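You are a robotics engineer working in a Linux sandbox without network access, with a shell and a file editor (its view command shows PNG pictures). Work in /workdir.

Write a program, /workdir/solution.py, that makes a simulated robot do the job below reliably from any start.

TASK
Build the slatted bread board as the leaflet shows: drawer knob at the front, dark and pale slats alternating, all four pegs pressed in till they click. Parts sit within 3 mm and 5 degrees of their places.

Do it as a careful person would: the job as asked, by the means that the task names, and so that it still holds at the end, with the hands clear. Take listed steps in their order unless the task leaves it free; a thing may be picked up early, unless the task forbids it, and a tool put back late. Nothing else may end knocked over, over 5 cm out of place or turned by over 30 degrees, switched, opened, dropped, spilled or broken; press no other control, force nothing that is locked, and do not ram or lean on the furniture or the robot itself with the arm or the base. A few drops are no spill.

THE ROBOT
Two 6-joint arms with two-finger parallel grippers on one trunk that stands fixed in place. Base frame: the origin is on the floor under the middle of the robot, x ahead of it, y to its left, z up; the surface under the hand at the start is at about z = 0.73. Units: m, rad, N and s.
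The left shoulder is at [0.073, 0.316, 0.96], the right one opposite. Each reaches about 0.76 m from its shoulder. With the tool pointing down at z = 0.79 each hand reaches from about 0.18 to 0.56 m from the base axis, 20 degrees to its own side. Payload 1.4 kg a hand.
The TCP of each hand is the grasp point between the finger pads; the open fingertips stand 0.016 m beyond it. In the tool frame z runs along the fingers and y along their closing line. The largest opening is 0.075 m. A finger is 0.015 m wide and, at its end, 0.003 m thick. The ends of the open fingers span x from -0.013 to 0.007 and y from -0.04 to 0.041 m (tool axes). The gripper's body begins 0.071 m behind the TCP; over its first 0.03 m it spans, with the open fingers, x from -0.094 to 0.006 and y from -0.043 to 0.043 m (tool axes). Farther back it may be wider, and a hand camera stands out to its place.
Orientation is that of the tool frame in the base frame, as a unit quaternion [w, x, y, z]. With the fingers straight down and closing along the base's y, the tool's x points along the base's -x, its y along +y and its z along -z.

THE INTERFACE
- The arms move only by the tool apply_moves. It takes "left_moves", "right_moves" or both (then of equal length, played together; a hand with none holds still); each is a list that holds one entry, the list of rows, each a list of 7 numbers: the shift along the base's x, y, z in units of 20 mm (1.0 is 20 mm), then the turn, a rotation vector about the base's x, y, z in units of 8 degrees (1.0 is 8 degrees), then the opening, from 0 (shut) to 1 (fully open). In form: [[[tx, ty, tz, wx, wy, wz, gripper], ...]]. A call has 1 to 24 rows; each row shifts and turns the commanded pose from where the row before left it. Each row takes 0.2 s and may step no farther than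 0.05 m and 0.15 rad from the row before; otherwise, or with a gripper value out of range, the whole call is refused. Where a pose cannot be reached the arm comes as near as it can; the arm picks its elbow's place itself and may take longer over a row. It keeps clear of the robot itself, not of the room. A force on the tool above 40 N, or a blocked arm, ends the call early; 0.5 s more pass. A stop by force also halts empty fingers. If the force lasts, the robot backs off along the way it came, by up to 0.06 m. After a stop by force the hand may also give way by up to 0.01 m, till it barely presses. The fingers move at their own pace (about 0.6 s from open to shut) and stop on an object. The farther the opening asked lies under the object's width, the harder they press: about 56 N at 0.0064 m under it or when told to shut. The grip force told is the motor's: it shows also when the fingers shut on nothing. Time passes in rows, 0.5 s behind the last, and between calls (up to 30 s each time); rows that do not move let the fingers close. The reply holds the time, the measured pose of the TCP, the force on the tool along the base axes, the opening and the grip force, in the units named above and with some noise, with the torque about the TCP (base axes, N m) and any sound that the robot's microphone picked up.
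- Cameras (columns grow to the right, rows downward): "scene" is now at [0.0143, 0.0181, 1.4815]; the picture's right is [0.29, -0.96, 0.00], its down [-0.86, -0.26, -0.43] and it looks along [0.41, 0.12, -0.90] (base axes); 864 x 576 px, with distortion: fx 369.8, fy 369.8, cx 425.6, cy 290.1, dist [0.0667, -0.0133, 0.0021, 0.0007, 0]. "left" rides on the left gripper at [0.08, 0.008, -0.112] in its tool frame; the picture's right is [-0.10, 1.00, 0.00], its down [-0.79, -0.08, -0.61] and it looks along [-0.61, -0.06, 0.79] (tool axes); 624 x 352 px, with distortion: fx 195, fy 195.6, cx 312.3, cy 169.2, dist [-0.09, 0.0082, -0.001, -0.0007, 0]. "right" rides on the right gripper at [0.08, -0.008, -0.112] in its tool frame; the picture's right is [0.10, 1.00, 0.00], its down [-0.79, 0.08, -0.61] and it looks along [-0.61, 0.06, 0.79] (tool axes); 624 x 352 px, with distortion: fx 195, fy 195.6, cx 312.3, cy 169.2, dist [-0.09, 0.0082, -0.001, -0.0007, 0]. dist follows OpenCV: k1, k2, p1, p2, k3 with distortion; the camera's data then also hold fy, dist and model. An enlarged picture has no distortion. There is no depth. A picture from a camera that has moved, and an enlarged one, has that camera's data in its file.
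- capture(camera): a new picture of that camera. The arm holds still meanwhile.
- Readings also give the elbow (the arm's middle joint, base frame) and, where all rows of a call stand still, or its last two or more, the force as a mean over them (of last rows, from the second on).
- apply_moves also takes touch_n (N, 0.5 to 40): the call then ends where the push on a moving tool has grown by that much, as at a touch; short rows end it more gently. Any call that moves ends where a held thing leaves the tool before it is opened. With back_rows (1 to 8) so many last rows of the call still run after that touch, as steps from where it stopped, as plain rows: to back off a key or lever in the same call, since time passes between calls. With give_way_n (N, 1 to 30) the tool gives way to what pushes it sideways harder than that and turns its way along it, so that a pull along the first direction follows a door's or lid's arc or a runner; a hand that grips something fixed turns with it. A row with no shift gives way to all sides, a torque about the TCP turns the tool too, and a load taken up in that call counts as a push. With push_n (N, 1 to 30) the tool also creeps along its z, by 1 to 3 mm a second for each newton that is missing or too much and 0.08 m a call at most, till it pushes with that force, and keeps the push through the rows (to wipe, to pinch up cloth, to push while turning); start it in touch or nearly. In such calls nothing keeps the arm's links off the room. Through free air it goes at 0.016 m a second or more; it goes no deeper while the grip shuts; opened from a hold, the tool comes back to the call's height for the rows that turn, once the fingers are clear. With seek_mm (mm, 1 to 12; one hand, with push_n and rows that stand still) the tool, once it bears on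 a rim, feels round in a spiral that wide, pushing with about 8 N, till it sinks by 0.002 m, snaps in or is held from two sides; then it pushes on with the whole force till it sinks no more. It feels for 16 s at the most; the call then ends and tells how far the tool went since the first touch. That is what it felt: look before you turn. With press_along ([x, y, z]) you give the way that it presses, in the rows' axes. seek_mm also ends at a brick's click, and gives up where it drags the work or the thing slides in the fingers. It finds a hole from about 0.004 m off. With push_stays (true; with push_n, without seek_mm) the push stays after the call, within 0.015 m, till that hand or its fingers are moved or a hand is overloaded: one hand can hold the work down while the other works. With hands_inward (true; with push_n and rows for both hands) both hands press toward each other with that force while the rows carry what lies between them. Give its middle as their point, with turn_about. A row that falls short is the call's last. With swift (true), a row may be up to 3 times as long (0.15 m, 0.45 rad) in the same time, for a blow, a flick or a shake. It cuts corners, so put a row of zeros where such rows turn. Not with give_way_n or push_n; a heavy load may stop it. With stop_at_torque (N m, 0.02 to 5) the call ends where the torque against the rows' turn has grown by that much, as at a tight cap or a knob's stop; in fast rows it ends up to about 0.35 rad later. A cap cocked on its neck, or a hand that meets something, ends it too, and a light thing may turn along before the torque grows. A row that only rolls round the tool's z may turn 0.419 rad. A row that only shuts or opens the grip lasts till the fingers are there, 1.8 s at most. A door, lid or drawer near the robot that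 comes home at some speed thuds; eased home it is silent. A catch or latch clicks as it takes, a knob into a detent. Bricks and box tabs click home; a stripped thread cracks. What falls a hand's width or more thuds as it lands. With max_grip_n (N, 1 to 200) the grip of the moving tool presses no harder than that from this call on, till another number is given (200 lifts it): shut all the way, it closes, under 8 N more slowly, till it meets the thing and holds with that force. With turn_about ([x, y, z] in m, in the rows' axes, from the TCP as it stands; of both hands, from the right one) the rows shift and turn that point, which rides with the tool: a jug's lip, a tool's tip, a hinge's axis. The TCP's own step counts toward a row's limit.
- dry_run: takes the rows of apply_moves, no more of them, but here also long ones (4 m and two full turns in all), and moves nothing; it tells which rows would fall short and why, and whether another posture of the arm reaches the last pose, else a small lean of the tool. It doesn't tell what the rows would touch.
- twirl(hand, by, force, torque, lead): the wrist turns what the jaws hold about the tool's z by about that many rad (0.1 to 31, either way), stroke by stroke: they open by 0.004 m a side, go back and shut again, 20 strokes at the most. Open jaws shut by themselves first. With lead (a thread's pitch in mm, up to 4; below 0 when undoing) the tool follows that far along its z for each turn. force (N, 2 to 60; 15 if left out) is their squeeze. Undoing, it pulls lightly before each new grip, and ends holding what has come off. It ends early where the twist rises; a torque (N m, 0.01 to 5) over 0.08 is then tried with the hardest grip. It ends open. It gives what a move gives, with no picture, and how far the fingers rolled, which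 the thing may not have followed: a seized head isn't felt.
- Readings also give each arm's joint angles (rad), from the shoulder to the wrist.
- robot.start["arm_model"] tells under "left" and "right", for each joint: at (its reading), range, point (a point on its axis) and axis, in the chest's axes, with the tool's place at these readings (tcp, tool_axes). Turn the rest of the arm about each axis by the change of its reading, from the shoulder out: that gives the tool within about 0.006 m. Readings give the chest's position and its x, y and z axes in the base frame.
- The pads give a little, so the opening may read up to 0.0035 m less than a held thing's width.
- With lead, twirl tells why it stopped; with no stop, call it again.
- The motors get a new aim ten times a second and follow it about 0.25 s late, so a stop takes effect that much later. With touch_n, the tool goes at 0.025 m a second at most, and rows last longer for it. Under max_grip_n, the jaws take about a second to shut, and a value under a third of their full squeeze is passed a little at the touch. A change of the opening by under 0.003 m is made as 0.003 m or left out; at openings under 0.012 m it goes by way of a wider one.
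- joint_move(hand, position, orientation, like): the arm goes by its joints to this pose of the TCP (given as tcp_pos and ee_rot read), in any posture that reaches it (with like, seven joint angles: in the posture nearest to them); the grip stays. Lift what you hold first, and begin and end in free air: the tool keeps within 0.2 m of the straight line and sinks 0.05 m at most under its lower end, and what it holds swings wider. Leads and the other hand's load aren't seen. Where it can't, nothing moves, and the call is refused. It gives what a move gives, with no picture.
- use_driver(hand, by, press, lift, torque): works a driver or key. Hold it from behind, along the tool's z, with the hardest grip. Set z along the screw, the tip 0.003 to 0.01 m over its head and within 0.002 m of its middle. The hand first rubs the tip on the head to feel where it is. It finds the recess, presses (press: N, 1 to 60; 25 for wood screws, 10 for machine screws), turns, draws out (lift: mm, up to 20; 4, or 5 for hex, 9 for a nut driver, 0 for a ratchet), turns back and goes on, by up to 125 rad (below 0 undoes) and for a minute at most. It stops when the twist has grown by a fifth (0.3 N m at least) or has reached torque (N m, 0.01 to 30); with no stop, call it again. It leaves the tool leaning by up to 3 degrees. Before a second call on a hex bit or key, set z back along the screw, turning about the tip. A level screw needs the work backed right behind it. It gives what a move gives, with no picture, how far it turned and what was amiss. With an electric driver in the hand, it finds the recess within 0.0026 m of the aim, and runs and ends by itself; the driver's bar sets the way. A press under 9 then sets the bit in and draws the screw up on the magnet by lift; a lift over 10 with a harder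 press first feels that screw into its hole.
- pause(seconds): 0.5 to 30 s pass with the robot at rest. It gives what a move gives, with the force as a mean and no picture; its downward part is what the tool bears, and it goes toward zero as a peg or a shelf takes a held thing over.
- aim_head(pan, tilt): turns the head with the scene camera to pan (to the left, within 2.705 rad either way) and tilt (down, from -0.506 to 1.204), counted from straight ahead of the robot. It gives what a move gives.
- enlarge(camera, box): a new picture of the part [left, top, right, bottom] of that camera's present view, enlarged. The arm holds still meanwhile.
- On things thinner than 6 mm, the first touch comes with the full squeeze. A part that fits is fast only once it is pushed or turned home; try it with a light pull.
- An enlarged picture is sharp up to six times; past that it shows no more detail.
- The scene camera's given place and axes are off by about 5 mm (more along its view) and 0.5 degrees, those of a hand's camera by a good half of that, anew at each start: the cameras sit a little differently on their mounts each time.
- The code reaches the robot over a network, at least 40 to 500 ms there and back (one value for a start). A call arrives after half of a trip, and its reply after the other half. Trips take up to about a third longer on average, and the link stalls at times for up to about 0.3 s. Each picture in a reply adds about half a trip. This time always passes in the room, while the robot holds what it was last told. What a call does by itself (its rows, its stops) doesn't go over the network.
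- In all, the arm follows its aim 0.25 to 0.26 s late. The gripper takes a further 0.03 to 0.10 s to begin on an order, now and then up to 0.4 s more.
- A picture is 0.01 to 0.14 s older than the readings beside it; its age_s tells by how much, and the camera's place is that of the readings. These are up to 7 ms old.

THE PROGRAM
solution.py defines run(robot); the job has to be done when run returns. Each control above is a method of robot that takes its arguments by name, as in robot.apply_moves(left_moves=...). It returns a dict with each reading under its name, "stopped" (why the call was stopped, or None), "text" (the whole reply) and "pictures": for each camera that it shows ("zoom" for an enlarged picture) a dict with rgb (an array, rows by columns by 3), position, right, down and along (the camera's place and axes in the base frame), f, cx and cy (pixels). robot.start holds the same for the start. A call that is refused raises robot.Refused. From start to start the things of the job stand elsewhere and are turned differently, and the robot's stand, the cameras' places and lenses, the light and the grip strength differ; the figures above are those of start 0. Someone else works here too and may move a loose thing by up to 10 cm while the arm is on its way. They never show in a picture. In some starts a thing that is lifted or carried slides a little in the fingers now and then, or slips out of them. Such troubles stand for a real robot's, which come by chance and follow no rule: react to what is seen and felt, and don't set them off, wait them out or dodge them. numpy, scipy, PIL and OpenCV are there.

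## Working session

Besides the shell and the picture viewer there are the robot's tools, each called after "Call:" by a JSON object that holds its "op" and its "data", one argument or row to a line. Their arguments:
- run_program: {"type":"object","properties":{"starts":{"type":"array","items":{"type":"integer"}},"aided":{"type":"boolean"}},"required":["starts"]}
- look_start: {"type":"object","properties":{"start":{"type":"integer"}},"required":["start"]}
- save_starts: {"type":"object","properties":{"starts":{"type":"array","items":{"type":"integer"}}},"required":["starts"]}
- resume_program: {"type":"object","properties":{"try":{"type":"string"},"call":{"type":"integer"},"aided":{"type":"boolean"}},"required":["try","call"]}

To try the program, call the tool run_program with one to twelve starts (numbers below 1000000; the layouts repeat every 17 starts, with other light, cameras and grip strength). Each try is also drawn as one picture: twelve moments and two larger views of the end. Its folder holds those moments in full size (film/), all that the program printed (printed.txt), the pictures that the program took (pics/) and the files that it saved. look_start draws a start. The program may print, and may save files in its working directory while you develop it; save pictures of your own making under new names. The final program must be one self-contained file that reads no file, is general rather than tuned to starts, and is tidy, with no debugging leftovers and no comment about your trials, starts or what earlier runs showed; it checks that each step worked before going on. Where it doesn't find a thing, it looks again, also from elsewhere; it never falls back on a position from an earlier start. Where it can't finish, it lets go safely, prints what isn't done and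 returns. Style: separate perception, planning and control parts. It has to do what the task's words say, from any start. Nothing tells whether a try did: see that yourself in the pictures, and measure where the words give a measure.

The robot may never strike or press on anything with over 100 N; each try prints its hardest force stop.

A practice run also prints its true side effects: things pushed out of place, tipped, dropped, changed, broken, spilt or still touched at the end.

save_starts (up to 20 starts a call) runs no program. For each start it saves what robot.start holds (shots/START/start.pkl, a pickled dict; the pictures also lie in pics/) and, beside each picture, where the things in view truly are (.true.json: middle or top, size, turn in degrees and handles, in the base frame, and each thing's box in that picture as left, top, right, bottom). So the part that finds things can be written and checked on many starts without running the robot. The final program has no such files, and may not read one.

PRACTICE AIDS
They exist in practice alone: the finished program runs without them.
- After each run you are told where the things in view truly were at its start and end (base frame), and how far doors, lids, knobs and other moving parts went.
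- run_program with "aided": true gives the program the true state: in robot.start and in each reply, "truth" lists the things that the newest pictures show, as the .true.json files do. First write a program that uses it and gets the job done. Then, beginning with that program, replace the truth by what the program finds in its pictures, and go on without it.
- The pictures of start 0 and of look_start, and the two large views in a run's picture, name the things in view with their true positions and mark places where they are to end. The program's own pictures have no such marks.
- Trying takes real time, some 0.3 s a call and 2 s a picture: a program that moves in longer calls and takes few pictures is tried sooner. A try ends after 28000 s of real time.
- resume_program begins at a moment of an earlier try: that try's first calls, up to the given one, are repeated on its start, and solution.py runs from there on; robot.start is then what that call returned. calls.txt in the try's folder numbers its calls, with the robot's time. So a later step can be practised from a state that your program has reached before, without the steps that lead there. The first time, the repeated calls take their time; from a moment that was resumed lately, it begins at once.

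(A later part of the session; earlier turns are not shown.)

```bash
cd /workdir; cat src/40_plan.py src/50_control.py
```

```text
# ---------------------------------------------------------------------------
# Planning: grasps, resting places and routes
# ---------------------------------------------------------------------------

# site: a frame on the part at the fingertips' level, with y along what is gripped;
# shifts: where along it to grip, toward the hand's camera (best first, then the range)
Grip = namedtuple("Grip", "width site shifts pitches openings rolls")
BAR_PITCHES = range(-30, 36, 5)
SLAT_GRIP = Grip(12, pose((0, 0, 2 * MM)), (25, -20, 50), BAR_PITCHES, (26, 19), (0, 8, 15, 22))
GRIPS = {
    "rail": Grip(24, pose((0, 0, 13 * MM)), (35, -15, 70), BAR_PITCHES, (44, 33), (0, 8)),
    "back": Grip(16, pose((0, 0, 16 * MM)), (5, -25, 45), BAR_PITCHES, (34, 25), (0, 8, 15, 22)),
    "drawer": Grip(6, flat_pose(0, -112.75 * MM, 19.5 * MM, np.pi / 2), (30, -55, 55), BAR_PITCHES,
                   (22, 14), (0, 8)),
    "dark": SLAT_GRIP,
    "pale": SLAT_GRIP,
    "keeper": Grip(24, pose((0, 0, 2 * MM)), (35, -15, 70), BAR_PITCHES, (38, 31), (0, 8, 14, 20)),
    "peg": Grip(16, pose((0, 0, 56 * MM)), None, range(-90, 96, 5), (30, 23), (0,)),
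}
ONTO = pose(R=np.array([[0.0, 1, 0], [1, 0, 0], [0, 0, -1]]))
TIP = 16 * MM
FINGERTIP = np.array([0.6, 0, 15.5]) * MM
HOVER = 45 * MM


def grasps_of(kind):
    """Tool poses in a part's frame, and what each costs in sight and hold."""
    grip, poses, costs = GRIPS[kind], [], []
    for pitch in grip.pitches:
        tilted = ONTO @ turn(y=-pitch * DEG)
        if kind == "peg":
            depth = (2.7 if 25 <= abs(pitch) < 65 else 4.5) * MM
            for spin in range(0, 360, 20):
                poses.append(grip.site @ turn(z=spin * DEG) @ tilted @ pose((0, 0, depth - TIP)))
                costs.append(abs(pitch - 15) / 20)
            continue
        best, first, last = grip.shifts
        for shift, spin in itertools.product(range(first, last + 1, 10), (0, np.pi)):
            tips = (0, shift * MM, 6 * MM * abs(np.sin(pitch * DEG)))
            poses.append(grip.site @ turn(z=spin) @ pose(tips) @ tilted @ pose((0, 0, -TIP)))
            costs.append(abs(pitch) / 15 + ((shift - best) / 25) ** 2)
    return np.array(poses), np.array(costs)


GRASPS = {kind: grasps_of(kind) for kind in GRIPS}
SKINS = {kind: SHAPES[kind].skin(7 * MM) for kind in GRIPS}
FINGER_SKIN = np.vstack([(lambda p: p[p[:, 2] > -15 * MM])(FINGERS[1].skin(3 * MM)),
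                         (lambda p: p[p[:, 2] <= -15 * MM])(FINGERS[1].skin(9 * MM))])
BODY_SKIN = np.vstack([PALM.skin(16 * MM), CAMERA_ARM.skin(12 * MM)])


def gripper_points(opening):
    """Points on the gripper, and the room that each wants around it."""
    finger = FINGER_SKIN + (0, opening / 2, 0)
    points = np.vstack([finger, finger * (1, -1, 1), BODY_SKIN])
    return points, np.clip(0.9 * MM + 0.06 * (TIP - points[:, 2]), 0, 7 * MM)


class Planner:
    """Chooses how to take parts and where to put them, clear of all that is on the table."""

    def __init__(self, hands, table):
        self.hands, self.table = hands, table

    def gap(self, points, wanted, without=()):
        """By how much points in the room miss everything, beyond the room they want."""
        wanted = np.broadcast_to(wanted, len(points))
        low, high = self.table.fence
        gap = (np.minimum(points - low, high - points).min(1) - wanted).min()
        near = points[:, 2] - wanted < TABLE_Z + 0.11
        points, wanted = points[near], wanted[near]
        for body in self.table.obstacles() if len(points) else ():
            if body in without:
                continue
            local, (a, b) = carry(inverse(body.T), points), body.shape.bounds
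            some = np.maximum(a - local, local - b).max(1) - wanted < gap
            if some.any():
                blocks, local = body.shape.blocks, local[some, None]
                outside = np.maximum(blocks[:, 0] - local, local - blocks[:, 1]).max(2).min(1)
                gap = min(gap, (outside - wanted[some]).min())
        return gap

    def clear(self, T, opening, without=()):
        points, wanted = gripper_points(opening)
        return self.gap(carry(T, points), wanted, without) > 0

    @staticmethod
    def strain(hand, T):
        """The cost of working at tool poses; infinite out of reach."""
        room = hand.model.room(T)
        above = hand.model.room(pose(UP * 0.6 * HOVER) @ T)
        cost = (np.maximum(0.22 - room, 0) / 0.1) ** 2
        return np.where((room > 0.025) & (above > 0), cost, np.inf)

    @staticmethod
    def rolled(part, grasp, roll):
        """The tool's pose for a grasp, leant about the part's length; the part then follows."""
        site = GRIPS[part.kind].site @ pose((0, 0, 4 * MM))
        return part.T @ site @ turn(y=roll * DEG) @ inverse(site) @ grasp

    def picks(self, hand, part):
        """For each grasp of a part where it lies: the cost, and the roll that it needs."""
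        grasps, costs = GRASPS[part.kind]
        rolls = np.array([sign * r for r in GRIPS[part.kind].rolls for sign in (1, -1)][1:])
        cost = np.array([self.strain(hand, self.rolled(part, grasps, r)) + abs(r) / 3.5 for r in rolls])
        if part.kind == "peg":
            cost[:, np.abs((part.T @ grasps)[:, 2, 1]) > 0.12] = np.inf
        return cost.min(0) + costs, rolls[cost.argmin(0)]

    def opening_for(self, part, T):
        """The widest opening with which the fingers fit round a part, or None."""
        without = [part] if part.kind == "peg" else []
        return next((o * MM for o in GRIPS[part.kind].openings if self.clear(T, o * MM, without)), None)

    def can_leave(self, part, goal, grasp):
        """Whether the fingers fit, and can open, with a part at a goal."""
        before = part.local
        part.put(goal)
        fits = self.clear(goal @ grasp, (GRIPS[part.kind].width + 6) * MM,
                          [part] if part.kind == "peg" else [])
        part.local = before
        return fits

    def direct(self, part, goals):
        """The cheapest way of taking a part to one of the goals in one grasp."""
        grasps, best = GRASPS[part.kind][0], None
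        for hand in self.hands:
            pick, rolls = self.picks(hand, part)
            total = pick + self.strain(hand, goals[:, None] @ grasps)
            for _ in range(300):
                g, n = np.unravel_index(total.argmin(), total.shape)
                if total[g, n] >= (best.cost if best else np.inf):
                    break
                if self.opening_for(part, self.rolled(part, grasps[n], rolls[n])) is None:
                    total[:, n] = np.inf
                elif not self.can_leave(part, goals[g], grasps[n]):
                    total[g, n] = np.inf
                else:
                    best = Move(total[g, n], hand, part, grasps[n], rolls[n], None)
        return best

    def rests(self, part):
        """Poses in which a part can be put down on something level and free."""
        low, high = self.table.area
        xs, ys = np.arange(low[0], high[0], 20 * MM), np.arange(low[1], high[1], 20 * MM)
        a, b = part.shape.bounds
        if part.kind == "peg":
            lying, a, b = lying_peg(0, 0, 0, 0), (-8 * MM, -31 * MM), (8 * MM, 31 * MM)
        else:
            lying = pose((-(a[0] + b[0]) / 2, -(a[1] + b[1]) / 2, 0))
            a, b = -(b - a) / 2, (b - a) / 2
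        levels, blocked = self.table.floor_plan(part)
        outline = np.array([(x, y) for x in np.linspace(a[0] - 8 * MM, b[0] + 8 * MM, 5)
                            for y in np.linspace(a[1] - 8 * MM, b[1] + 8 * MM, 25)])
        middles, poses = np.array(list(itertools.product(xs, ys))), []
        for yaw in np.arange(0, 360, 15) * DEG:
            cells = self.table.cells(middles[:, None] + outline @ rotation(UP * yaw)[:2, :2].T)
            under, middle = levels[cells], levels[self.table.cells(middles)]
            level = np.abs(under - middle[:, None]) < MM
            bearing = level.reshape(len(middles), 5, 25)[:, :, 5:-5].all((1, 2))
            good = bearing & (level | (under < middle[:, None])).all(1) & ~blocked[cells].any(1)
            poses += [flat_pose(*xy, z, yaw) @ lying for xy, z in zip(middles[good], middle[good])]
        return np.array(poses).reshape(-1, 4, 4)

    def by_way_of(self, part, goals, rests, held_by=None):
        """The first of two moves that take a part to a goal with a new grasp in between."""
        grasps, costs = GRASPS[part.kind]
        if not len(rests):
            return None
        rests = rests[np.random.default_rng(0).permutation(len(rests))[:400000 // len(grasps)]]
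        way = np.linalg.norm(rests[:, :2, 3] - goals[0, :2, 3], axis=1) / 0.3
        upright = np.abs((rests[:, None] @ grasps)[..., 2, 1]) < 0.12
        firsts, seconds = [], []
        for hand in self.hands:
            resting = np.where(upright, self.strain(hand, rests[:, None] @ grasps), np.inf)
            ending = self.strain(hand, goals[:, None] @ grasps)
            seconds.append((hand, resting, ending.min(0) + costs, ending.argmin(0)))
            if held_by is None:
                firsts.append((hand, grasps, resting, *self.picks(hand, part)))
            elif hand is held_by:
                grasp = inverse(part.local)[None]
                firsts.append((hand, grasp, self.strain(hand, rests[:, None] @ grasp), np.zeros(1), [0]))
        for _ in range(400):
            there = np.array([resting + pick for _, _, resting, pick, _ in firsts])
            on = np.array([resting + ending for _, resting, ending, _ in seconds])
            total = there.min((0, 2)) + on.min((0, 2)) + way
            k = total.argmin()
            if not np.isfinite(total[k]):
                return None
            i, n = np.unravel_index(there[:, k].argmin(), there[:, k].shape)
            j, m = np.unravel_index(on[:, k].argmin(), on[:, k].shape)
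            hand, holds, resting, pick, rolls = firsts[i]
            _, regrasping, ending, goal = seconds[j]
            if not held_by and self.opening_for(part, self.rolled(part, holds[n], rolls[n])) is None:
                pick[n] = np.inf
            elif not self.can_leave(part, goals[goal[m]], grasps[m]):
                ending[m] = np.inf
            elif not self.can_leave(part, rests[k], holds[n]):
                resting[k, n] = np.inf
            elif not self.can_leave(part, rests[k], grasps[m]):
                regrasping[k, m] = np.inf
            else:
                return Move(total[k] + REGRASP_COST, hand, part, holds[n], rolls[n], rests[k])
        return None

    def move_for(self, parts, goals):
        """The next move that brings one of the parts toward one of the goals, or None."""
        moves = [m for m in (self.direct(part, goals) for part in parts) if m]
        if min([m.cost for m in moves] + [np.inf]) > REGRASP_COST + 3:
            moves += [m for m in (self.by_way_of(p, goals, self.rests(p)) for p in parts[:2]) if m]
        return min(moves, key=lambda move: move.cost, default=None)

    def goal_for(self, hand, part, goals):
        """The goal that suits the way in which a part now lies in the hand, or None."""
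        grasp = inverse(part.local)
        costs = self.strain(hand, goals @ grasp) + 0.1 * np.array(
            [np.linalg.norm(offset(part.T, goal)[3:]) for goal in goals])
        return next((k for k in np.argsort(costs) if np.isfinite(costs[k])
                     and self.can_leave(part, goals[k], grasp)), None)

    def press_for(self, peg):
        """The hand and the tool's pose, as upright as can be, for shut fingertips on a peg's head."""
        head, options = carry(peg.T, (0, 0, PEG_LENGTH * MM)), []
        for hand, lean, yaw in itertools.product(self.hands, range(0, 31, 3), range(0, 360, 20)):
            sideways = unit(np.cross(head - hand.model.kinematics.foot, UP))
            T = pose(head) @ turn(*sideways * lean * DEG) @ turn(z=yaw * DEG) @ ONTO @ pose(-FINGERTIP)
            options.append((self.strain(hand, T) + lean / 2 + 1.5 * hand.parked, hand, T))
        for cost, hand, T in sorted(options, key=lambda option: option[0]):
            if np.isfinite(cost) and self.clear(T, 0.0, [peg]):
                return hand, T
        raise Setback("no hand can press the peg")

    def route(self, hand, goal):
        """Legs of tool poses from where the hand is to a goal: up, across as low as is safe, down."""
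        start, (points, _) = hand.frame.T, gripper_points(hand.opening)
        if hand.load:
            points = np.vstack([points[::3], carry(hand.load.local, SKINS[hand.load.kind])])
        swing = yaw_of(goal @ inverse(start))
        floor = min(carry(T, points)[:, 2].min() for T in (start, goal))
        fallback = None
        for height in floor + np.arange(0, 0.16, 0.015):
            for winding in sorted(swing + np.array([0, 2, -2]) * np.pi, key=abs)[:2]:
                across = [self.eased(hand, T, points, height) for T in self.sweep(hand, start, goal, winding)]
                room = hand.model.room(np.array(across)).min()
                if room < -0.02:
                    continue
                gap = min(self.gap(carry(T, points), 14 * MM, [hand.load]) for T in across)
                legs = [[start, across[0]], across, [across[-1], goal]]
                if gap > 0:
                    return legs
                if gap > -10 * MM and (fallback is None or gap > fallback[0]):
                    fallback = gap, legs
        if fallback is None:
            raise Setback("no clear way for the %s hand" % hand.side)
        return fallback[1]

    @staticmethod
    def sweep(hand, start, goal, winding):
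        """Poses with the wrist on a straight line and the tool turning about the vertical."""
        wrist = hand.model.kinematics.wrist
        a, b = carry(start, wrist), carry(goal, wrist)
        rest = rotvec(inverse(turn(z=winding) @ start) @ goal)
        count = int(np.linalg.norm(b - a) / 0.02 + (abs(winding) + np.linalg.norm(rest)) / 0.12) + 2
        return [pose(a + t * (b - a), turn(z=t * winding) @ start @ turn(*t * rest)) @ pose(-wrist)
                for t in np.linspace(0, 1, count)]

    @staticmethod
    def eased(hand, T, points, height):
        """A pose raised till all points are above a height, and leant outward if the arm needs it."""
        sideways = unit(np.cross(T[:3, 3] - hand.model.kinematics.foot, UP))
        for lean in np.arange(0, 31, 2) * DEG:
            leant = pose(T[:3, 3], turn(*sideways * lean) @ T)
            leant[2, 3] += max(height - carry(leant, points)[:, 2].min(), 0)
            if hand.model.room(leant) > 0.01:
                break
        return leant


# rest is where the part is to be put down for a new grasp, or None
Move = namedtuple("Move", "cost hand part grasp roll rest")
REGRASP_COST = 6.0


# ---------------------------------------------------------------------------
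# Control: one hand
# ---------------------------------------------------------------------------

FULL_OPENING = 75 * MM
ROW_SHIFT, ROW_TURN, ROWS_PER_CALL = 20 * MM, 8 * DEG, 24
FAST, GENTLE = 40 * MM, 8 * MM


def between(A, B, t):
    return pose(A[:3, 3] + t * (B[:3, 3] - A[:3, 3]), A @ turn(*t * rotvec(inverse(A) @ B)))


def paced(poses, step, ease=True):
    """Poses for successive rows along a path; eased, it starts and ends at half speed."""
    ways = [offset(A, B) for A, B in zip(poses, poses[1:])]
    lengths = [max(np.linalg.norm(w[:3]) / step, np.linalg.norm(w[3:]) / 0.125, 1e-6) for w in ways]
    marks = np.r_[0, np.cumsum(lengths)]
    speeds = np.ones(int(np.ceil(marks[-1])))
    if ease and marks[-1] > 0.5:
        speeds = np.r_[0.5, speeds[1:], 0.5]
    places = np.interp(np.cumsum(speeds) / speeds.sum() * marks[-1], marks, np.arange(len(marks)))
    starts = np.minimum(places.astype(int), len(ways) - 1)
    return [between(poses[k], poses[k + 1], p - k) for k, p in zip(starts, places)]


class Hand:
    """Moves one arm to true poses, and knows where its fingers, camera and load are."""

    def __init__(self, robot, side):
        self.robot, self.side, start = robot, side, robot.start
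        model = start["arm_model"][side]
        chest = pose(start["chest position"], np.array(start["chest axes"]).T)
        self.model = Calibration(Kinematics(model, chest))
        self.reading = self.command = chest @ pose(model["tcp"], np.array(model["tool_axes"]).T)
        self.lens = start["pictures"][side]
        self.mount = inverse(self.reading) @ camera_pose(self.lens)
        self.seen_at = self.reading
        self.frame = Frame(self.reading)
        self.camera = Frame(self.mount, self.frame)
        self.fingers = {s: Body("robot", np.eye(4), self.frame, FINGERS[s], False) for s in FINGERS}
        self.bodies = [Body("robot", np.eye(4), self.frame, PALM, False), *self.fingers.values()]
        self.opening, self.load, self.parked, self.calibrated = FULL_OPENING, None, False, False
        self.shortfall = 0.0
        self.take_in(start)

    def take_in(self, reply):
        self.reply = reply
        self.reading = pose(reply[self.side + "_tcp_pos"], from_quaternion(reply[self.side + "_ee_rot"]))
        self.width = reply[self.side + "_width"]
        self.frame.local = self.model.true(self.reading)
        for side, finger in self.fingers.items():
            finger.local = pose((0, side * self.width / 2, 0))

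    def play(self, poses, **options):
        """One row for each true pose; gives why it was stopped, or None."""
        rows = []
        for T in poses:
            T = self.command if T is None else self.model.reading(T)
            shift, twist = T[:3, 3] - self.command[:3, 3], rotvec(T @ inverse(self.command))
            count = int(max(np.linalg.norm(shift) / 0.049, np.linalg.norm(twist) / 0.148)) + 1
            row = [*shift / ROW_SHIFT / count, *twist / ROW_TURN / count, self.opening / FULL_OPENING]
            rows += [[float(x) for x in row]] * count
            self.command = T
        self.parked = False
        for first in range(0, len(rows), ROWS_PER_CALL):
            moves = {self.side + "_moves": [rows[first:first + ROWS_PER_CALL]]}
            self.take_in(self.robot.apply_moves(**moves, **options))
            if self.reply["stopped"] or "push_n" in options:
                self.command = self.reading
            self.mind_load()
            if self.reply["stopped"]:
                return self.reply["stopped"]
        return None

    def mind_load(self):
        part = self.load
        if part and (self.width < (GRIPS[part.kind].width - 4) * MM
                     or "left the tool" in (self.reply["stopped"] or "")):
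            part.ride_on(None)
            self.load = None
            raise Setback("the %s slipped out of the fingers" % part.kind)

    def trace(self, poses, step=GENTLE):
        """Goes through poses that may bring it into light touch with the work."""
        path = [self.aim] + list(poses)
        stopped = self.play([T for leg in zip(path, path[1:]) for T in paced(leg, step, ease=False)])
        if stopped:
            raise Setback(stopped)

    @property
    def aim(self):
        return self.model.true(self.command)

    def follow(self, legs, step=FAST):
        """Goes along paths in free air, and takes up half of what the arm then falls short by."""
        legs = [[self.aim] + legs[0][1:]] + legs[1:]
        stopped = self.play([T for leg in legs for T in paced(leg, step)])
        if stopped:
            raise Setback(stopped)
        self.shortfall = np.linalg.norm(self.command[:3, 3] - self.reading[:3, 3])
        self.command = between(self.command, self.reading, 0.5)

    def go(self, T, step=FAST):
        self.follow([[self.aim, T]], step)

    def settle(self, T, points, tolerance, tries=4):
        """Goes to a pose till the given points of the tool are within tolerance of their places."""
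        for _ in range(tries):
            miss = carry(self.frame.T, points) - carry(T, points)
            if np.linalg.norm(miss * (1, 1, 0.4), axis=1).max() < tolerance:
                break
            self.go(T, GENTLE)
            if self.shortfall > 8 * MM:
                raise Setback("something holds the %s hand back" % self.side)

    def set_opening(self, opening):
        self.opening = opening
        return self.play([None])

    def picture(self, box):
        """An enlarged picture from the hand's camera; the hand's pose is taken from it."""
        picture = self.robot.enlarge(camera=self.side, box=list(box))["pictures"]["zoom"]
        self.reading = camera_pose(picture) @ inverse(self.mount)
        self.model.drift(self.seen_at, self.reading)
        self.seen_at = self.reading
        self.frame.local = self.model.true(self.reading)
        return View(picture, self.camera)
```

```bash
cd /workdir; cat src/55_eyes.py src/60_skills.py
```

```text
# ---------------------------------------------------------------------------
# Perception: taking pictures and keeping the table's model in step with them
# ---------------------------------------------------------------------------

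WIDE_VIEW, TIP_VIEW = (60, 0, 564, 283), (222, 100, 402, 201)
FINE = (3 * MM, 1.9 * MM)
PADS = pose((0, 0, 10 * MM))


class Eyes:
    def __init__(self, robot, hands, table):
        self.robot, self.hands, self.table = robot, hands, table
        self.scene, self.lens, self.tiles = None, None, []

    def aim_head(self, pan, tilt):
        self.robot.aim_head(pan=pan, tilt=tilt)
        self.lens = self.robot.capture(camera="scene")["pictures"]["scene"]
        self.scene = Frame(camera_pose(self.lens))

    def scene_view(self, low, high):
        """An enlarged picture of a part of the table."""
        corners = [(x, y, z) for x, y in itertools.product(*zip(low, high)) for z in (TABLE_Z, 0.79)]
        uv = View(self.lens, self.scene).project(np.array(corners))[0]
        size = np.array(self.lens["rgb"].shape[1::-1])
        box = np.r_[np.maximum(uv.min(0) - 4, 0), np.minimum(uv.max(0) + 4, size)]
        picture = self.robot.enlarge(camera="scene", box=box.tolist())["pictures"]["zoom"]
        return View(picture, self.scene)

    def scene_tiles(self):
        low, high = self.table.area
        ys = np.linspace(low[1], high[1], 5)
        return [self.scene_view((low[0], a), (high[0], b)) for a, b in zip(ys, ys[1:])]

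    def first_survey(self):
        """Finds the mats, then the base and the parts, and trues up the scene camera on them."""
        table = self.table
        finder = Finder(PlanView([self.scene_view(*table.area)], *table.area), table.bodies)
        if len(finder.find("mat", 2, 0.3)) < 2:
            return False
        table.bound()
        self.tiles = self.scene_tiles()
        finder.plan = PlanView(self.tiles, *table.area)
        if not finder.find("base", 1, 0.45):
            return False
        table.base = table.of_kind("base")[0]
        self.adjust(5 * MM, *FINE)
        finder.plan = PlanView(self.tiles, *table.area)
        finder.find_kit()
        self.adjust(*FINE)
        table.add_racks()
        return True

    def adjust(self, *reaches):
        free = {b: leeway(b, 4, 1.5) for b in self.table.bodies}
        Fit(self.tiles, self.table.bodies, {self.scene: spread(5, 0.5), **free}).refine(*reaches)

    def survey(self):
        """Forgets the loose things that aren't where they were, and looks for all that is missing."""
        table = self.table
        for body in table.loose("holder", *GRIPS):
            fit = Fit(self.tiles, table.bodies, {body: leeway(body, 2, 1)}, [body]).refine(4 * MM, *FINE)
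            if fit.support()[0] < 0.62:
                note("gone", body.kind, fit.support(), body.centre / MM)
                fit.undo()
                table.bodies.remove(body)
                table.lost += [body] if body.kind in KIT else []
        finder = Finder(PlanView(self.tiles, *table.area), table.bodies, table.racks)
        before = list(table.bodies)
        for body in table.lost:
            if finder.count(body.kind) < KIT[body.kind]:
                finder.find_near(body, 0.7)
        finder.find_kit()
        table.lost = [b for b in table.lost if finder.count(b.kind) < KIT[b.kind]]
        for b in table.bodies:
            if b not in before:
                note("found", b.kind, b.centre / MM, yaw_of(b.T) / DEG, b.T[2, :3] / DEG)

    def view_table(self, whole):
        """New pictures of the board, or of all the table."""
        corners = self.table.base.corners[:, :2]
        self.tiles = (self.scene_tiles() if whole else
                      [self.scene_view(corners.min(0) - 0.03, corners.max(0) + 0.02)])
        return self.follow_board(120 if whole else 0)

    def stray_of(self, part):
        """How far a part of the board is seen to lie from where it is thought to."""
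        fit = Fit(self.tiles, self.table.bodies, {part: leeway(part, 3, 1)}, [part])
        share = fit.search(9 * MM, 600).refine(4 * MM, *FINE).support()[0]
        note("check", part.kind, share, fit.strayed()[[0, 1, 5]] / spread(1, 1)[[0, 1, 5]])
        return share

    def follow_board(self, farthest):
        """Finds the base again with what is built on it, searching outward from where it was."""
        base, best = self.table.base, (0.0, self.table.base.T)
        was = base.T
        steps = range(-farthest, farthest + 1, 20)
        for shift in sorted(itertools.product(steps, repeat=2), key=np.linalg.norm):
            base.put(shifted(was, np.r_[shift, 0] * MM))
            fit = Fit(self.tiles, self.table.bodies, {base: leeway(base, 7, 4)}, self.table.board())
            share = fit.search(22 * MM, 800).refine(5 * MM, *FINE).support()[0]
            best = max(best, (share, base.T), key=lambda pair: pair[0])
            if share > 0.62:
                break
        base.put(best[1] if best[0] > 0.45 else was)
        note("board", best[0], offset(was, base.T) / spread(1, 1))
        return best[0] > 0.45

    def fit(self, hand, view, free, measured=None):
        return Fit([view], self.table.bodies + hand.bodies, free, measured)

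    def look(self, hand, box=WIDE_VIEW, without=()):
        """Takes a picture and finds the hand's place from what it shows."""
        view = hand.picture(box)
        anchors = [b for b in self.table.bodies
                   if b is not hand.load and b not in without and view.shows(b.probes).any()]
        doubt = 1.3 * hand.model.doubt(hand.reading) + spread(0.6, 0.1)
        for widening in (1, 2.5):
            reach = np.clip(5 * doubt[:3].max() * widening, 8 * MM, 40 * MM)
            fit = self.fit(hand, view, {hand.frame: doubt * widening}, anchors)
            share, count = fit.search(reach, 800 if reach < 20 * MM else 3000).refine(
                *[8 * MM] * int(reach > 20 * MM), 4 * MM, *FINE).support()
            if share > 0.55 and count > 40:
                break
            note("look?", share, count, fit.strayed() / spread(1, 1))
            fit.undo()
        else:
            raise Setback("the %s camera doesn't show what it should" % hand.side)
        roots = dict.fromkeys(b.chain()[-1] for b in anchors)
        free = {b: leeway(b, 1.5 if b is self.table.base else 1, 0.3) for b in roots}
        fit = self.fit(hand, view, {hand.frame: doubt * widening, **free}, anchors).refine(*FINE)
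        seen = hand.frame.T
        fit.undo()
        hand.model.update(hand.reading, seen, fit.covariance[:6, :6])
        hand.frame.local = hand.model.true(hand.reading)
        return view

    def close_box(self, hand, points):
        """The part of a hand camera's picture that holds some points."""
        uv = View(hand.lens, hand.camera).project(points)[0]
        middle, size = (uv.min(0) + uv.max(0)) / 2, np.array(hand.lens["rgb"].shape[1::-1])
        half = np.clip((np.ptp(uv, axis=0) / size).max() + 0.1, 0.4, 0.8) * size / 2
        middle = np.clip(middle, half, size - half)
        return np.r_[middle - half, middle + half].tolist()

    def find_fingers(self, hand):
        """Measures where the hand's camera sits against the open fingertips."""
        view, seen = hand.picture(TIP_VIEW), hand.camera.T
        tips = Frame(hand.frame.T)
        fingers = [Body("finger", f.local, tips, f.shape) for f in hand.fingers.values()]
        fit = Fit([view], self.table.bodies + fingers, {tips: spread(3, 0.02)}, fingers)
        if fit.search(9 * MM, 800).refine(3 * MM, 1.5 * MM, 0.8 * MM).support()[0] < 0.6:
            return False
        hand.camera.local = inverse(tips.T) @ seen
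        return True

    def find_part(self, hand, view, part, doubt):
        """Fits a part, with what rides on it, to a hand's picture; tells if that bears it out."""
        fit = self.fit(hand, view, {part: doubt}, [b for b in self.table.bodies if part in b.chain()])
        reach = np.clip(3 * doubt[:3].max() + 0.2 * doubt[3:].max(), 6 * MM, 25 * MM)
        share, count = fit.search(reach, 800).refine(4 * MM, *FINE).support()
        note("seen", part.kind, share, count, fit.strayed() / spread(1, 1))
        if share < 0.5 or count < 10:
            fit.undo()
        return share >= 0.5 and count >= 10

    def find_load(self, hand, view, doubt):
        """Measures how a part lies in the hand; tells if it could."""
        part, hold = hand.load, Frame(PADS, hand.frame)
        part.ride_on(hold)
        found = False
        for widened in (doubt, spread((8, 0.6, 4), (1, 7, 1))):
            fit = self.fit(hand, view, {hold: widened}, [part])
            reach = np.clip(2.5 * widened[0] + 0.2 * widened[4], 5 * MM, 30 * MM)
            share, count = fit.search(reach, 800).refine(4 * MM, *FINE).support()
            note("held", share, count, fit.strayed() / spread(1, 1))
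            found = share > 0.55 and count > 10
            if found:
                break
            fit.undo()
        part.ride_on(hand.frame)
        return found


# ---------------------------------------------------------------------------
# Control: taking, fitting, sliding and pressing parts
# ---------------------------------------------------------------------------

PARKING = {"left": (0.45, -0.5, 1.45, 1.25, 0, 0), "right": (0, -0.5, 1.45, 1.25, 0, 0)}
TOOL_DOWN = turn(y=np.pi)

# A gate is a rim that a part has to pass, so many mm over its seat, with the way through it.
# Each stage gives the place of the part's lowest corner (mm across, along and over the rim)
# and how far the part is tipped toward that corner (degrees along and across). The corner
# goes in first and slides up to the walls, which then guide the rest.
Gate = namedtuple("Gate", "rim stages")
STRAIGHT = [(0, 0, 1.5, 0, 0), (0, 0, -4, 0, 0)]
END_FIRST = [(0, -2.5, 2, 2.5, 0), (0, -2.5, -4, 2.5, 0), (0, 2.5, -4, 2.5, 0), (0, 2.5, -6, 0, 0)]
SIDE_FIRST = [(0, -4, 3, 4, 0), (0, -4, -5, 4, 0), (0, 5, -5, 4, 0), (0, 5, -7, 0, 0), (0, 2, -12, 0, 0)]
CORNER_FIRST = [(-2, -2.5, 1.5, 2, 12), (-2, -2.5, -3, 2, 12), (-2, 2.5, -3, 2, 12), (-2, 2.5, -3.5, 0, 12),
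                (2.5, 2, -4, 0, 12), (2, 1.5, -5, 0, 0), (0.5, 0.5, -6.5, 0, 0)]
PEG_SHORT = 18
GATES = {
    "rail": [Gate(DOWEL_HEIGHT, STRAIGHT)],
    "back": [Gate(RAIL_HEIGHT, END_FIRST), Gate(DOWEL_HEIGHT, STRAIGHT)],
    "drawer": [Gate(RAIL_HEIGHT, SIDE_FIRST)],
    "dark": [Gate(NOTCH_DEPTH, CORNER_FIRST)],
    "pale": [Gate(NOTCH_DEPTH, CORNER_FIRST)],
    "keeper": [Gate(0, STRAIGHT[:1])],
    "peg": [Gate(PEG_SHAFT - PEG_SHORT, STRAIGHT)],
}


def ends_of(part):
    """The middles of the two ends of a part's underside, or a peg's tip, in its own frame."""
    if part.kind == "peg":
        return np.zeros((1, 3))
    low, high = part.shape.bounds
    along = np.abs(GRIPS[part.kind].site[:3, 1]) * (high - low) / 2
    return (low + high) / 2 * (1, 1, 0) + np.array([-along, along])


def miss_of(part, goal):
    """How far a part's ends are from their places at a goal, in the room's axes."""
    return carry(part.T, ends_of(part)) - carry(goal, ends_of(part))


class Skills:
    def __init__(self, hands, table, eyes, planner):
        self.hands, self.table, self.eyes, self.planner = hands, table, eyes, planner
        self.came_from = None

    def travel(self, hand, goal):
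        hand.follow(self.planner.route(hand, goal))

    def park(self, hand):
        if not hand.parked:
            self.travel(hand, hand.model.true(hand.model.kinematics.forward(np.array(PARKING[hand.side]))))
            hand.parked = True

    def engage(self, hand):
        """Clears the other arm away, and trues this one up if that is still to do."""
        for other in self.hands:
            if other is not hand:
                self.park(other)
        if hand.calibrated:
            return
        side = 1 if hand.side == "left" else -1
        x, y, _ = self.table.base.centre
        hand.opening = FULL_OPENING
        for shift, z, yaw in ((0.05, 0.87, 0), (0.1, 0.85, -50)):
            goal = flat_pose(min(x - 0.07, 0.42), y + side * shift, z, side * yaw * DEG) @ TOOL_DOWN
            while hand.model.room(goal) < 0.1:
                goal = shifted(goal, 0.01 * unit(hand.model.kinematics.foot - goal[:3, 3]) * (1, 1, 0))
            self.travel(hand, goal)
            self.eyes.look(hand)
            if not hand.calibrated and self.eyes.find_fingers(hand):
                hand.calibrated = True
                self.eyes.look(hand)

    def withdraw(self, hand):
        """From wherever a step was broken off: puts back what the hand holds, and parks it."""
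        if hand.parked:
            return
        hand.command = hand.reading
        if not hand.load and hand.opening == 0 and hand.width > 3 * MM:
            hand.set_opening(min(hand.width + 6 * MM, FULL_OPENING))
        if hand.frame.T[2, 3] < TABLE_Z + 0.12:
            hand.go(shifted(hand.aim, UP * 35 * MM), 12 * MM)
        if hand.load:
            self.put_down(hand, self.came_from)
        self.park(hand)

    # -- taking -------------------------------------------------------------

    def grip(self, move):
        """Looks at a part from above it, goes down round it and shuts the fingers."""
        hand, part, planner = move.hand, move.part, self.planner
        self.engage(hand)
        T = planner.rolled(part, move.grasp, move.roll)
        hand.opening = planner.opening_for(part, T) or GRIPS[part.kind].openings[-1] * MM
        self.travel(hand, shifted(T, UP * HOVER))
        low = part.corners[:, 2].max() + 5 * MM - carry(T, (0, 0, TIP))[2]
        subject = part.chain()[-1]
        for height, shift in ((low, 3), (0, 1)):
            view = self.eyes.look(hand)
            level = subject.kind == "peg" or np.abs(subject.T[2, :3]).max() > 0.9999
            doubt = leeway(subject, shift, 0.6 * shift) if level else spread(shift, 0.5 * shift)
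            if not self.eyes.find_part(hand, view, subject, doubt):
                raise Setback("the %s isn't where it was" % part.kind)
            T = planner.rolled(part, move.grasp, move.roll)
            hand.go(shifted(T, UP * height), 12 * MM)
        hand.settle(T, PADS[None, :3, 3], 1.2 * MM, 2)
        hand.set_opening(0.0)
        note("shut", hand.width / MM, offset(T, hand.frame.T) / spread(1, 1))
        if not -3.5 * MM < hand.width - GRIPS[part.kind].width * MM < 2.5 * MM:
            raise Setback("the fingers missed the %s" % part.kind)

    def take(self, move):
        hand, part = move.hand, move.part
        self.grip(move)
        self.came_from = part.T
        part.ride_on(hand.frame)
        part.local = self.squared(part, move.grasp)
        hand.load = part
        start = hand.aim
        slow = 32 * MM if part.kind == "peg" else 10 * MM
        hand.follow([[start, shifted(start, UP * slow)], [shifted(start, UP * slow), shifted(start, UP * HOVER)]],
                    14 * MM)
        self.eyes.find_load(hand, self.eyes.look(hand), spread((2, 0.6, 1.2), (1 + abs(move.roll) / 3, 1.2, 0.6)))

    @staticmethod
    def squared(part, grasp):
        """A part's pose in the hand once the pads have squared it up."""
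        change = offset(PADS, part.local @ grasp @ PADS)
        if part.kind == "peg":
            change[3:] = 0
        return PADS @ nudge(change * (1, 0, 1, 0, 1, 0)) @ inverse(PADS) @ inverse(grasp)

    # -- putting ------------------------------------------------------------

    def bring(self, hand, T, tolerance, tries):
        """Holds the load at a pose in free air."""
        part = hand.load
        hand.settle(T @ inverse(part.local), carry(part.local, ends_of(part)), tolerance, tries)

    def lead(self, hand, poses, step=3 * MM):
        hand.trace([T @ inverse(hand.load.local) for T in poses], step)

    def let_go(self, hand, parent):
        part = hand.load
        part.ride_on(parent)
        hand.load = None
        hand.set_opening((GRIPS[part.kind].width + 6) * MM)
        rise = max(part.corners[:, 2].max() + 8 * MM - carry(hand.frame.T, (0, 0, TIP))[2], 15 * MM)
        hand.go(shifted(hand.aim, UP * rise), 10 * MM)
        return part

    def put_down(self, hand, rest):
        part = hand.load
        if part.kind == "peg" and rest[2, 2] > 0.9:
            return self.put_in_holder(hand, rest)
        self.travel(hand, shifted(rest, UP * 20 * MM) @ inverse(part.local))
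        self.eyes.find_load(hand, self.eyes.look(hand), spread((1.5, 0.3, 1), (0.3, 1, 0.3)))
        self.bring(hand, shifted(rest, UP * 3 * MM), 1.5 * MM, 2)
        self.lead(hand, [shifted(rest, UP * -MM)])
        self.let_go(hand, None).put(rest)

    def put_in_holder(self, hand, rest):
        holder = min(self.table.of_kind("holder"), key=lambda b: np.linalg.norm(b.T[:3, 3] - rest[:3, 3]))
        seat = pose(UP * 12 * MM, inverse(holder.T) @ rest)
        self.insert(hand, holder, seat, [Gate(HOLDER_HEIGHT - 12, STRAIGHT)])
        self.let_go(hand, None).put(holder.T)

    def way_in(self, hand, goal, gate):
        """The load's poses at the stages of a gate; the end at the hand's camera goes first."""
        part = hand.load
        if part.kind == "peg":
            return [shifted(goal, UP * (gate.rim + stage[2]) * MM) for stage in gate.stages]
        axes = pose(R=GRIPS[part.kind].site)
        half = np.abs(carry(inverse(axes), part.shape.corners)).max(0)
        end = np.sign(carry(inverse(part.T @ axes), hand.camera.T[:3, 3])[1])
        ways = []
        for side in (1, -1):
            corner = np.array([side * half[0], end * half[1], 0])
            ways.append(np.array([
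                goal @ axes @ pose(corner + np.array([side * across, end * along, gate.rim + up]) * MM)
                @ turn(x=-end * pitch * DEG) @ turn(y=side * roll * DEG) @ pose(-corner) @ inverse(axes)
                for across, along, up, pitch, roll in gate.stages]))
        return max(ways, key=lambda way: hand.model.room(way @ inverse(part.local)).min())

    def sight(self, hand, host, close):
        """Measures the load, and what it is to go into."""
        part, box = hand.load, WIDE_VIEW
        if close:
            ends = carry(part.T, ends_of(part))
            near = ends[np.linalg.norm(ends - hand.camera.T[:3, 3], axis=1).argmin()]
            if part.kind == "drawer":
                near = near + part.T[:3, :3] @ (0, -0.08, 0)
            around = np.array(list(itertools.product((-0.02, 0.02), (-0.02, 0.02), (-0.015, 0.015))))
            box = self.eyes.close_box(hand, np.vstack([near + around, hand.frame.T[:3, 3]]))
        view = self.eyes.look(hand, box)
        if not self.eyes.find_part(hand, view, host, leeway(host, 0.7 if close else 2, 0.15 if close else 0.5)):
            raise Setback("the %s isn't where it was" % host.kind)
        self.eyes.find_load(hand, view, spread((1.2, 0.3, 0.8), (0.3, 0.7, 0.25)))

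    def insert(self, hand, host, seat, gates):
        """Brings the load through its gates to a seat, which is given in the host's frame."""
        part = hand.load
        self.travel(hand, shifted(self.way_in(hand, host.T @ seat, gates[0])[0], UP * 14 * MM)
                    @ inverse(part.local))
        self.sight(hand, host, False)
        for gate in gates:
            for attempt in range(3):
                start = self.way_in(hand, host.T @ seat, gate)[0]
                if gate is gates[0] or attempt:
                    self.bring(hand, shifted(start, UP * 2.5 * MM), 1.2 * MM, 2)
                    self.sight(hand, host, True)
                goal = host.T @ seat
                way = self.way_in(hand, goal, gate)
                self.bring(hand, way[0], 0.6 * MM, 3)
                note("aimed", miss_of(part, way[0]) / MM)
                if len(way) == 1 or self.pass_gate(hand, goal, gate, way):
                    break
                hand.trace([shifted(hand.aim, UP * 10 * MM)])
            else:
                raise Setback("the %s didn't go in" % part.kind)
        if part.kind == "drawer":
            self.lead(hand, [shifted(goal, UP * 1.5 * MM)], 6 * MM)
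            self.bring(hand, shifted(goal, UP * 1.5 * MM), 1.0 * MM, 1)
        self.lead(hand, [shifted(goal, UP * (-1.0 if part.kind == "keeper" else -2.0) * MM)], 5 * MM)
        note("home", miss_of(part, goal) / MM)
        if miss_of(part, goal)[:, 2].max() > (8 if part.kind == "peg" else 3.5) * MM:
            raise Setback("the %s didn't go right in" % part.kind)

    def pass_gate(self, hand, goal, gate, way):
        """Leads the load through a gate, and feels about for it if the load bears on the rim."""
        part, low = hand.load, way[-1]
        self.lead(hand, way[1:], 2.5 * MM)
        for radius in (1.2 * MM, 2.2 * MM, 3.2 * MM, None):
            miss = miss_of(part, goal)
            note("gate", (miss - UP * gate.rim * MM) / MM)
            if miss[:, 2].max() < (gate.rim + 0.5 * gate.stages[-1][2]) * MM:
                return True
            if radius:
                middle = carry(goal, ends_of(part)).mean(0)
                self.lead(hand, [pose(middle + radius * np.array([np.cos(a), np.sin(a), 0]))
                                 @ turn(z=radius / 0.15 * np.sin(2.5 * a)) @ pose(-middle) @ low
                                 for a in np.arange(12) * np.pi / 3] + [low], 4 * MM)
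        return False

    def put_in(self, hand, seat):
        """Fits the load to the board, lets go of it and measures where it lies."""
        part, base = hand.load, self.table.base
        self.insert(hand, base, seat, GATES[part.kind])
        self.let_go(hand, base)
        part.local = seat.copy()
        if part.kind == "peg":
            view = self.eyes.look(hand, without=[part])
            part.local[2, 3] -= 0.5 * PEG_SHORT * MM
            self.eyes.find_part(hand, view, part, spread((0.5, 0.5, 7), 0.01))
            note("peg z", part.local[2, 3] / MM)

    # -- sliding and pressing -------------------------------------------------

    def slide(self, move, body, goal, tolerance):
        """Grips a part and slides the body that it belongs to over what it rests on."""
        hand = move.hand
        self.grip(move)
        hold, level = inverse(body.T) @ hand.frame.T, body.T[2, 3]
        target = shifted(goal @ hold, UP * -3 * MM)
        for _ in range(4):
            hand.trace([target])
            body.put(hand.frame.T @ inverse(hold))
            miss = offset(goal, body.T)
            note("slid", miss / spread(1, 1))
            if np.linalg.norm(miss[:2]) < tolerance and abs(miss[5]) < 2.5 * DEG:
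                break
            target = flat_pose(*goal[:2, 3], 0, -miss[5]) @ pose(np.r_[-body.T[:2, 3], 0]) @ target
        body.put(flat_pose(*body.T[:2, 3], level, yaw_of(body.T)))
        hand.trace([shifted(body.T @ hold, UP * -MM)])
        hand.set_opening((GRIPS[move.part.kind].width + 12) * MM)
        hand.go(shifted(hand.aim, UP * HOVER), 15 * MM)

    def press(self, peg):
        """Presses a peg's head with the shut fingertips till it clicks; tells if it did."""
        base = self.table.base
        hand, T = self.planner.press_for(peg)
        self.engage(hand)
        hold = inverse(peg.T) @ T
        hand.opening = 0.0
        self.travel(hand, shifted(T, UP * 25 * MM))
        for height in (6 * MM, 2 * MM):
            view = self.eyes.look(hand)
            self.eyes.find_part(hand, view, base, leeway(base, 2, 0.5))
            self.eyes.find_part(hand, view, peg, spread((0.5, 0.5, 3), 0.01))
            hand.settle(shifted(peg.T @ hold, UP * height), FINGERTIP[None], 0.8 * MM, 3)
        start, clicked = hand.frame.T, False
        note("press", hand.side, angle_between(-T[:3, 2], UP) / DEG, peg.local[2, 3] / MM)
        for force in (8, 14, 20, 26, 30):
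            hand.play([None] * 10, push_n=force, press_along=[0, 0, -1])
            note("pressed", force, carry(inverse(base.T) @ hand.frame.T, FINGERTIP) / MM,
                 offset(start, hand.frame.T)[3:] / DEG, hand.reply[hand.side + "_wrist_force"])
            clicked = "click" in hand.reply["text"]
            if clicked:
                break
        hand.go(shifted(start, UP * 15 * MM), 10 * MM)
        view = self.eyes.look(hand, without=[peg])
        self.eyes.find_part(hand, view, peg, spread((0.5, 0.5, 5), 0.01))
        note("peg z", peg.local[2, 3] / MM)
        return clicked
```

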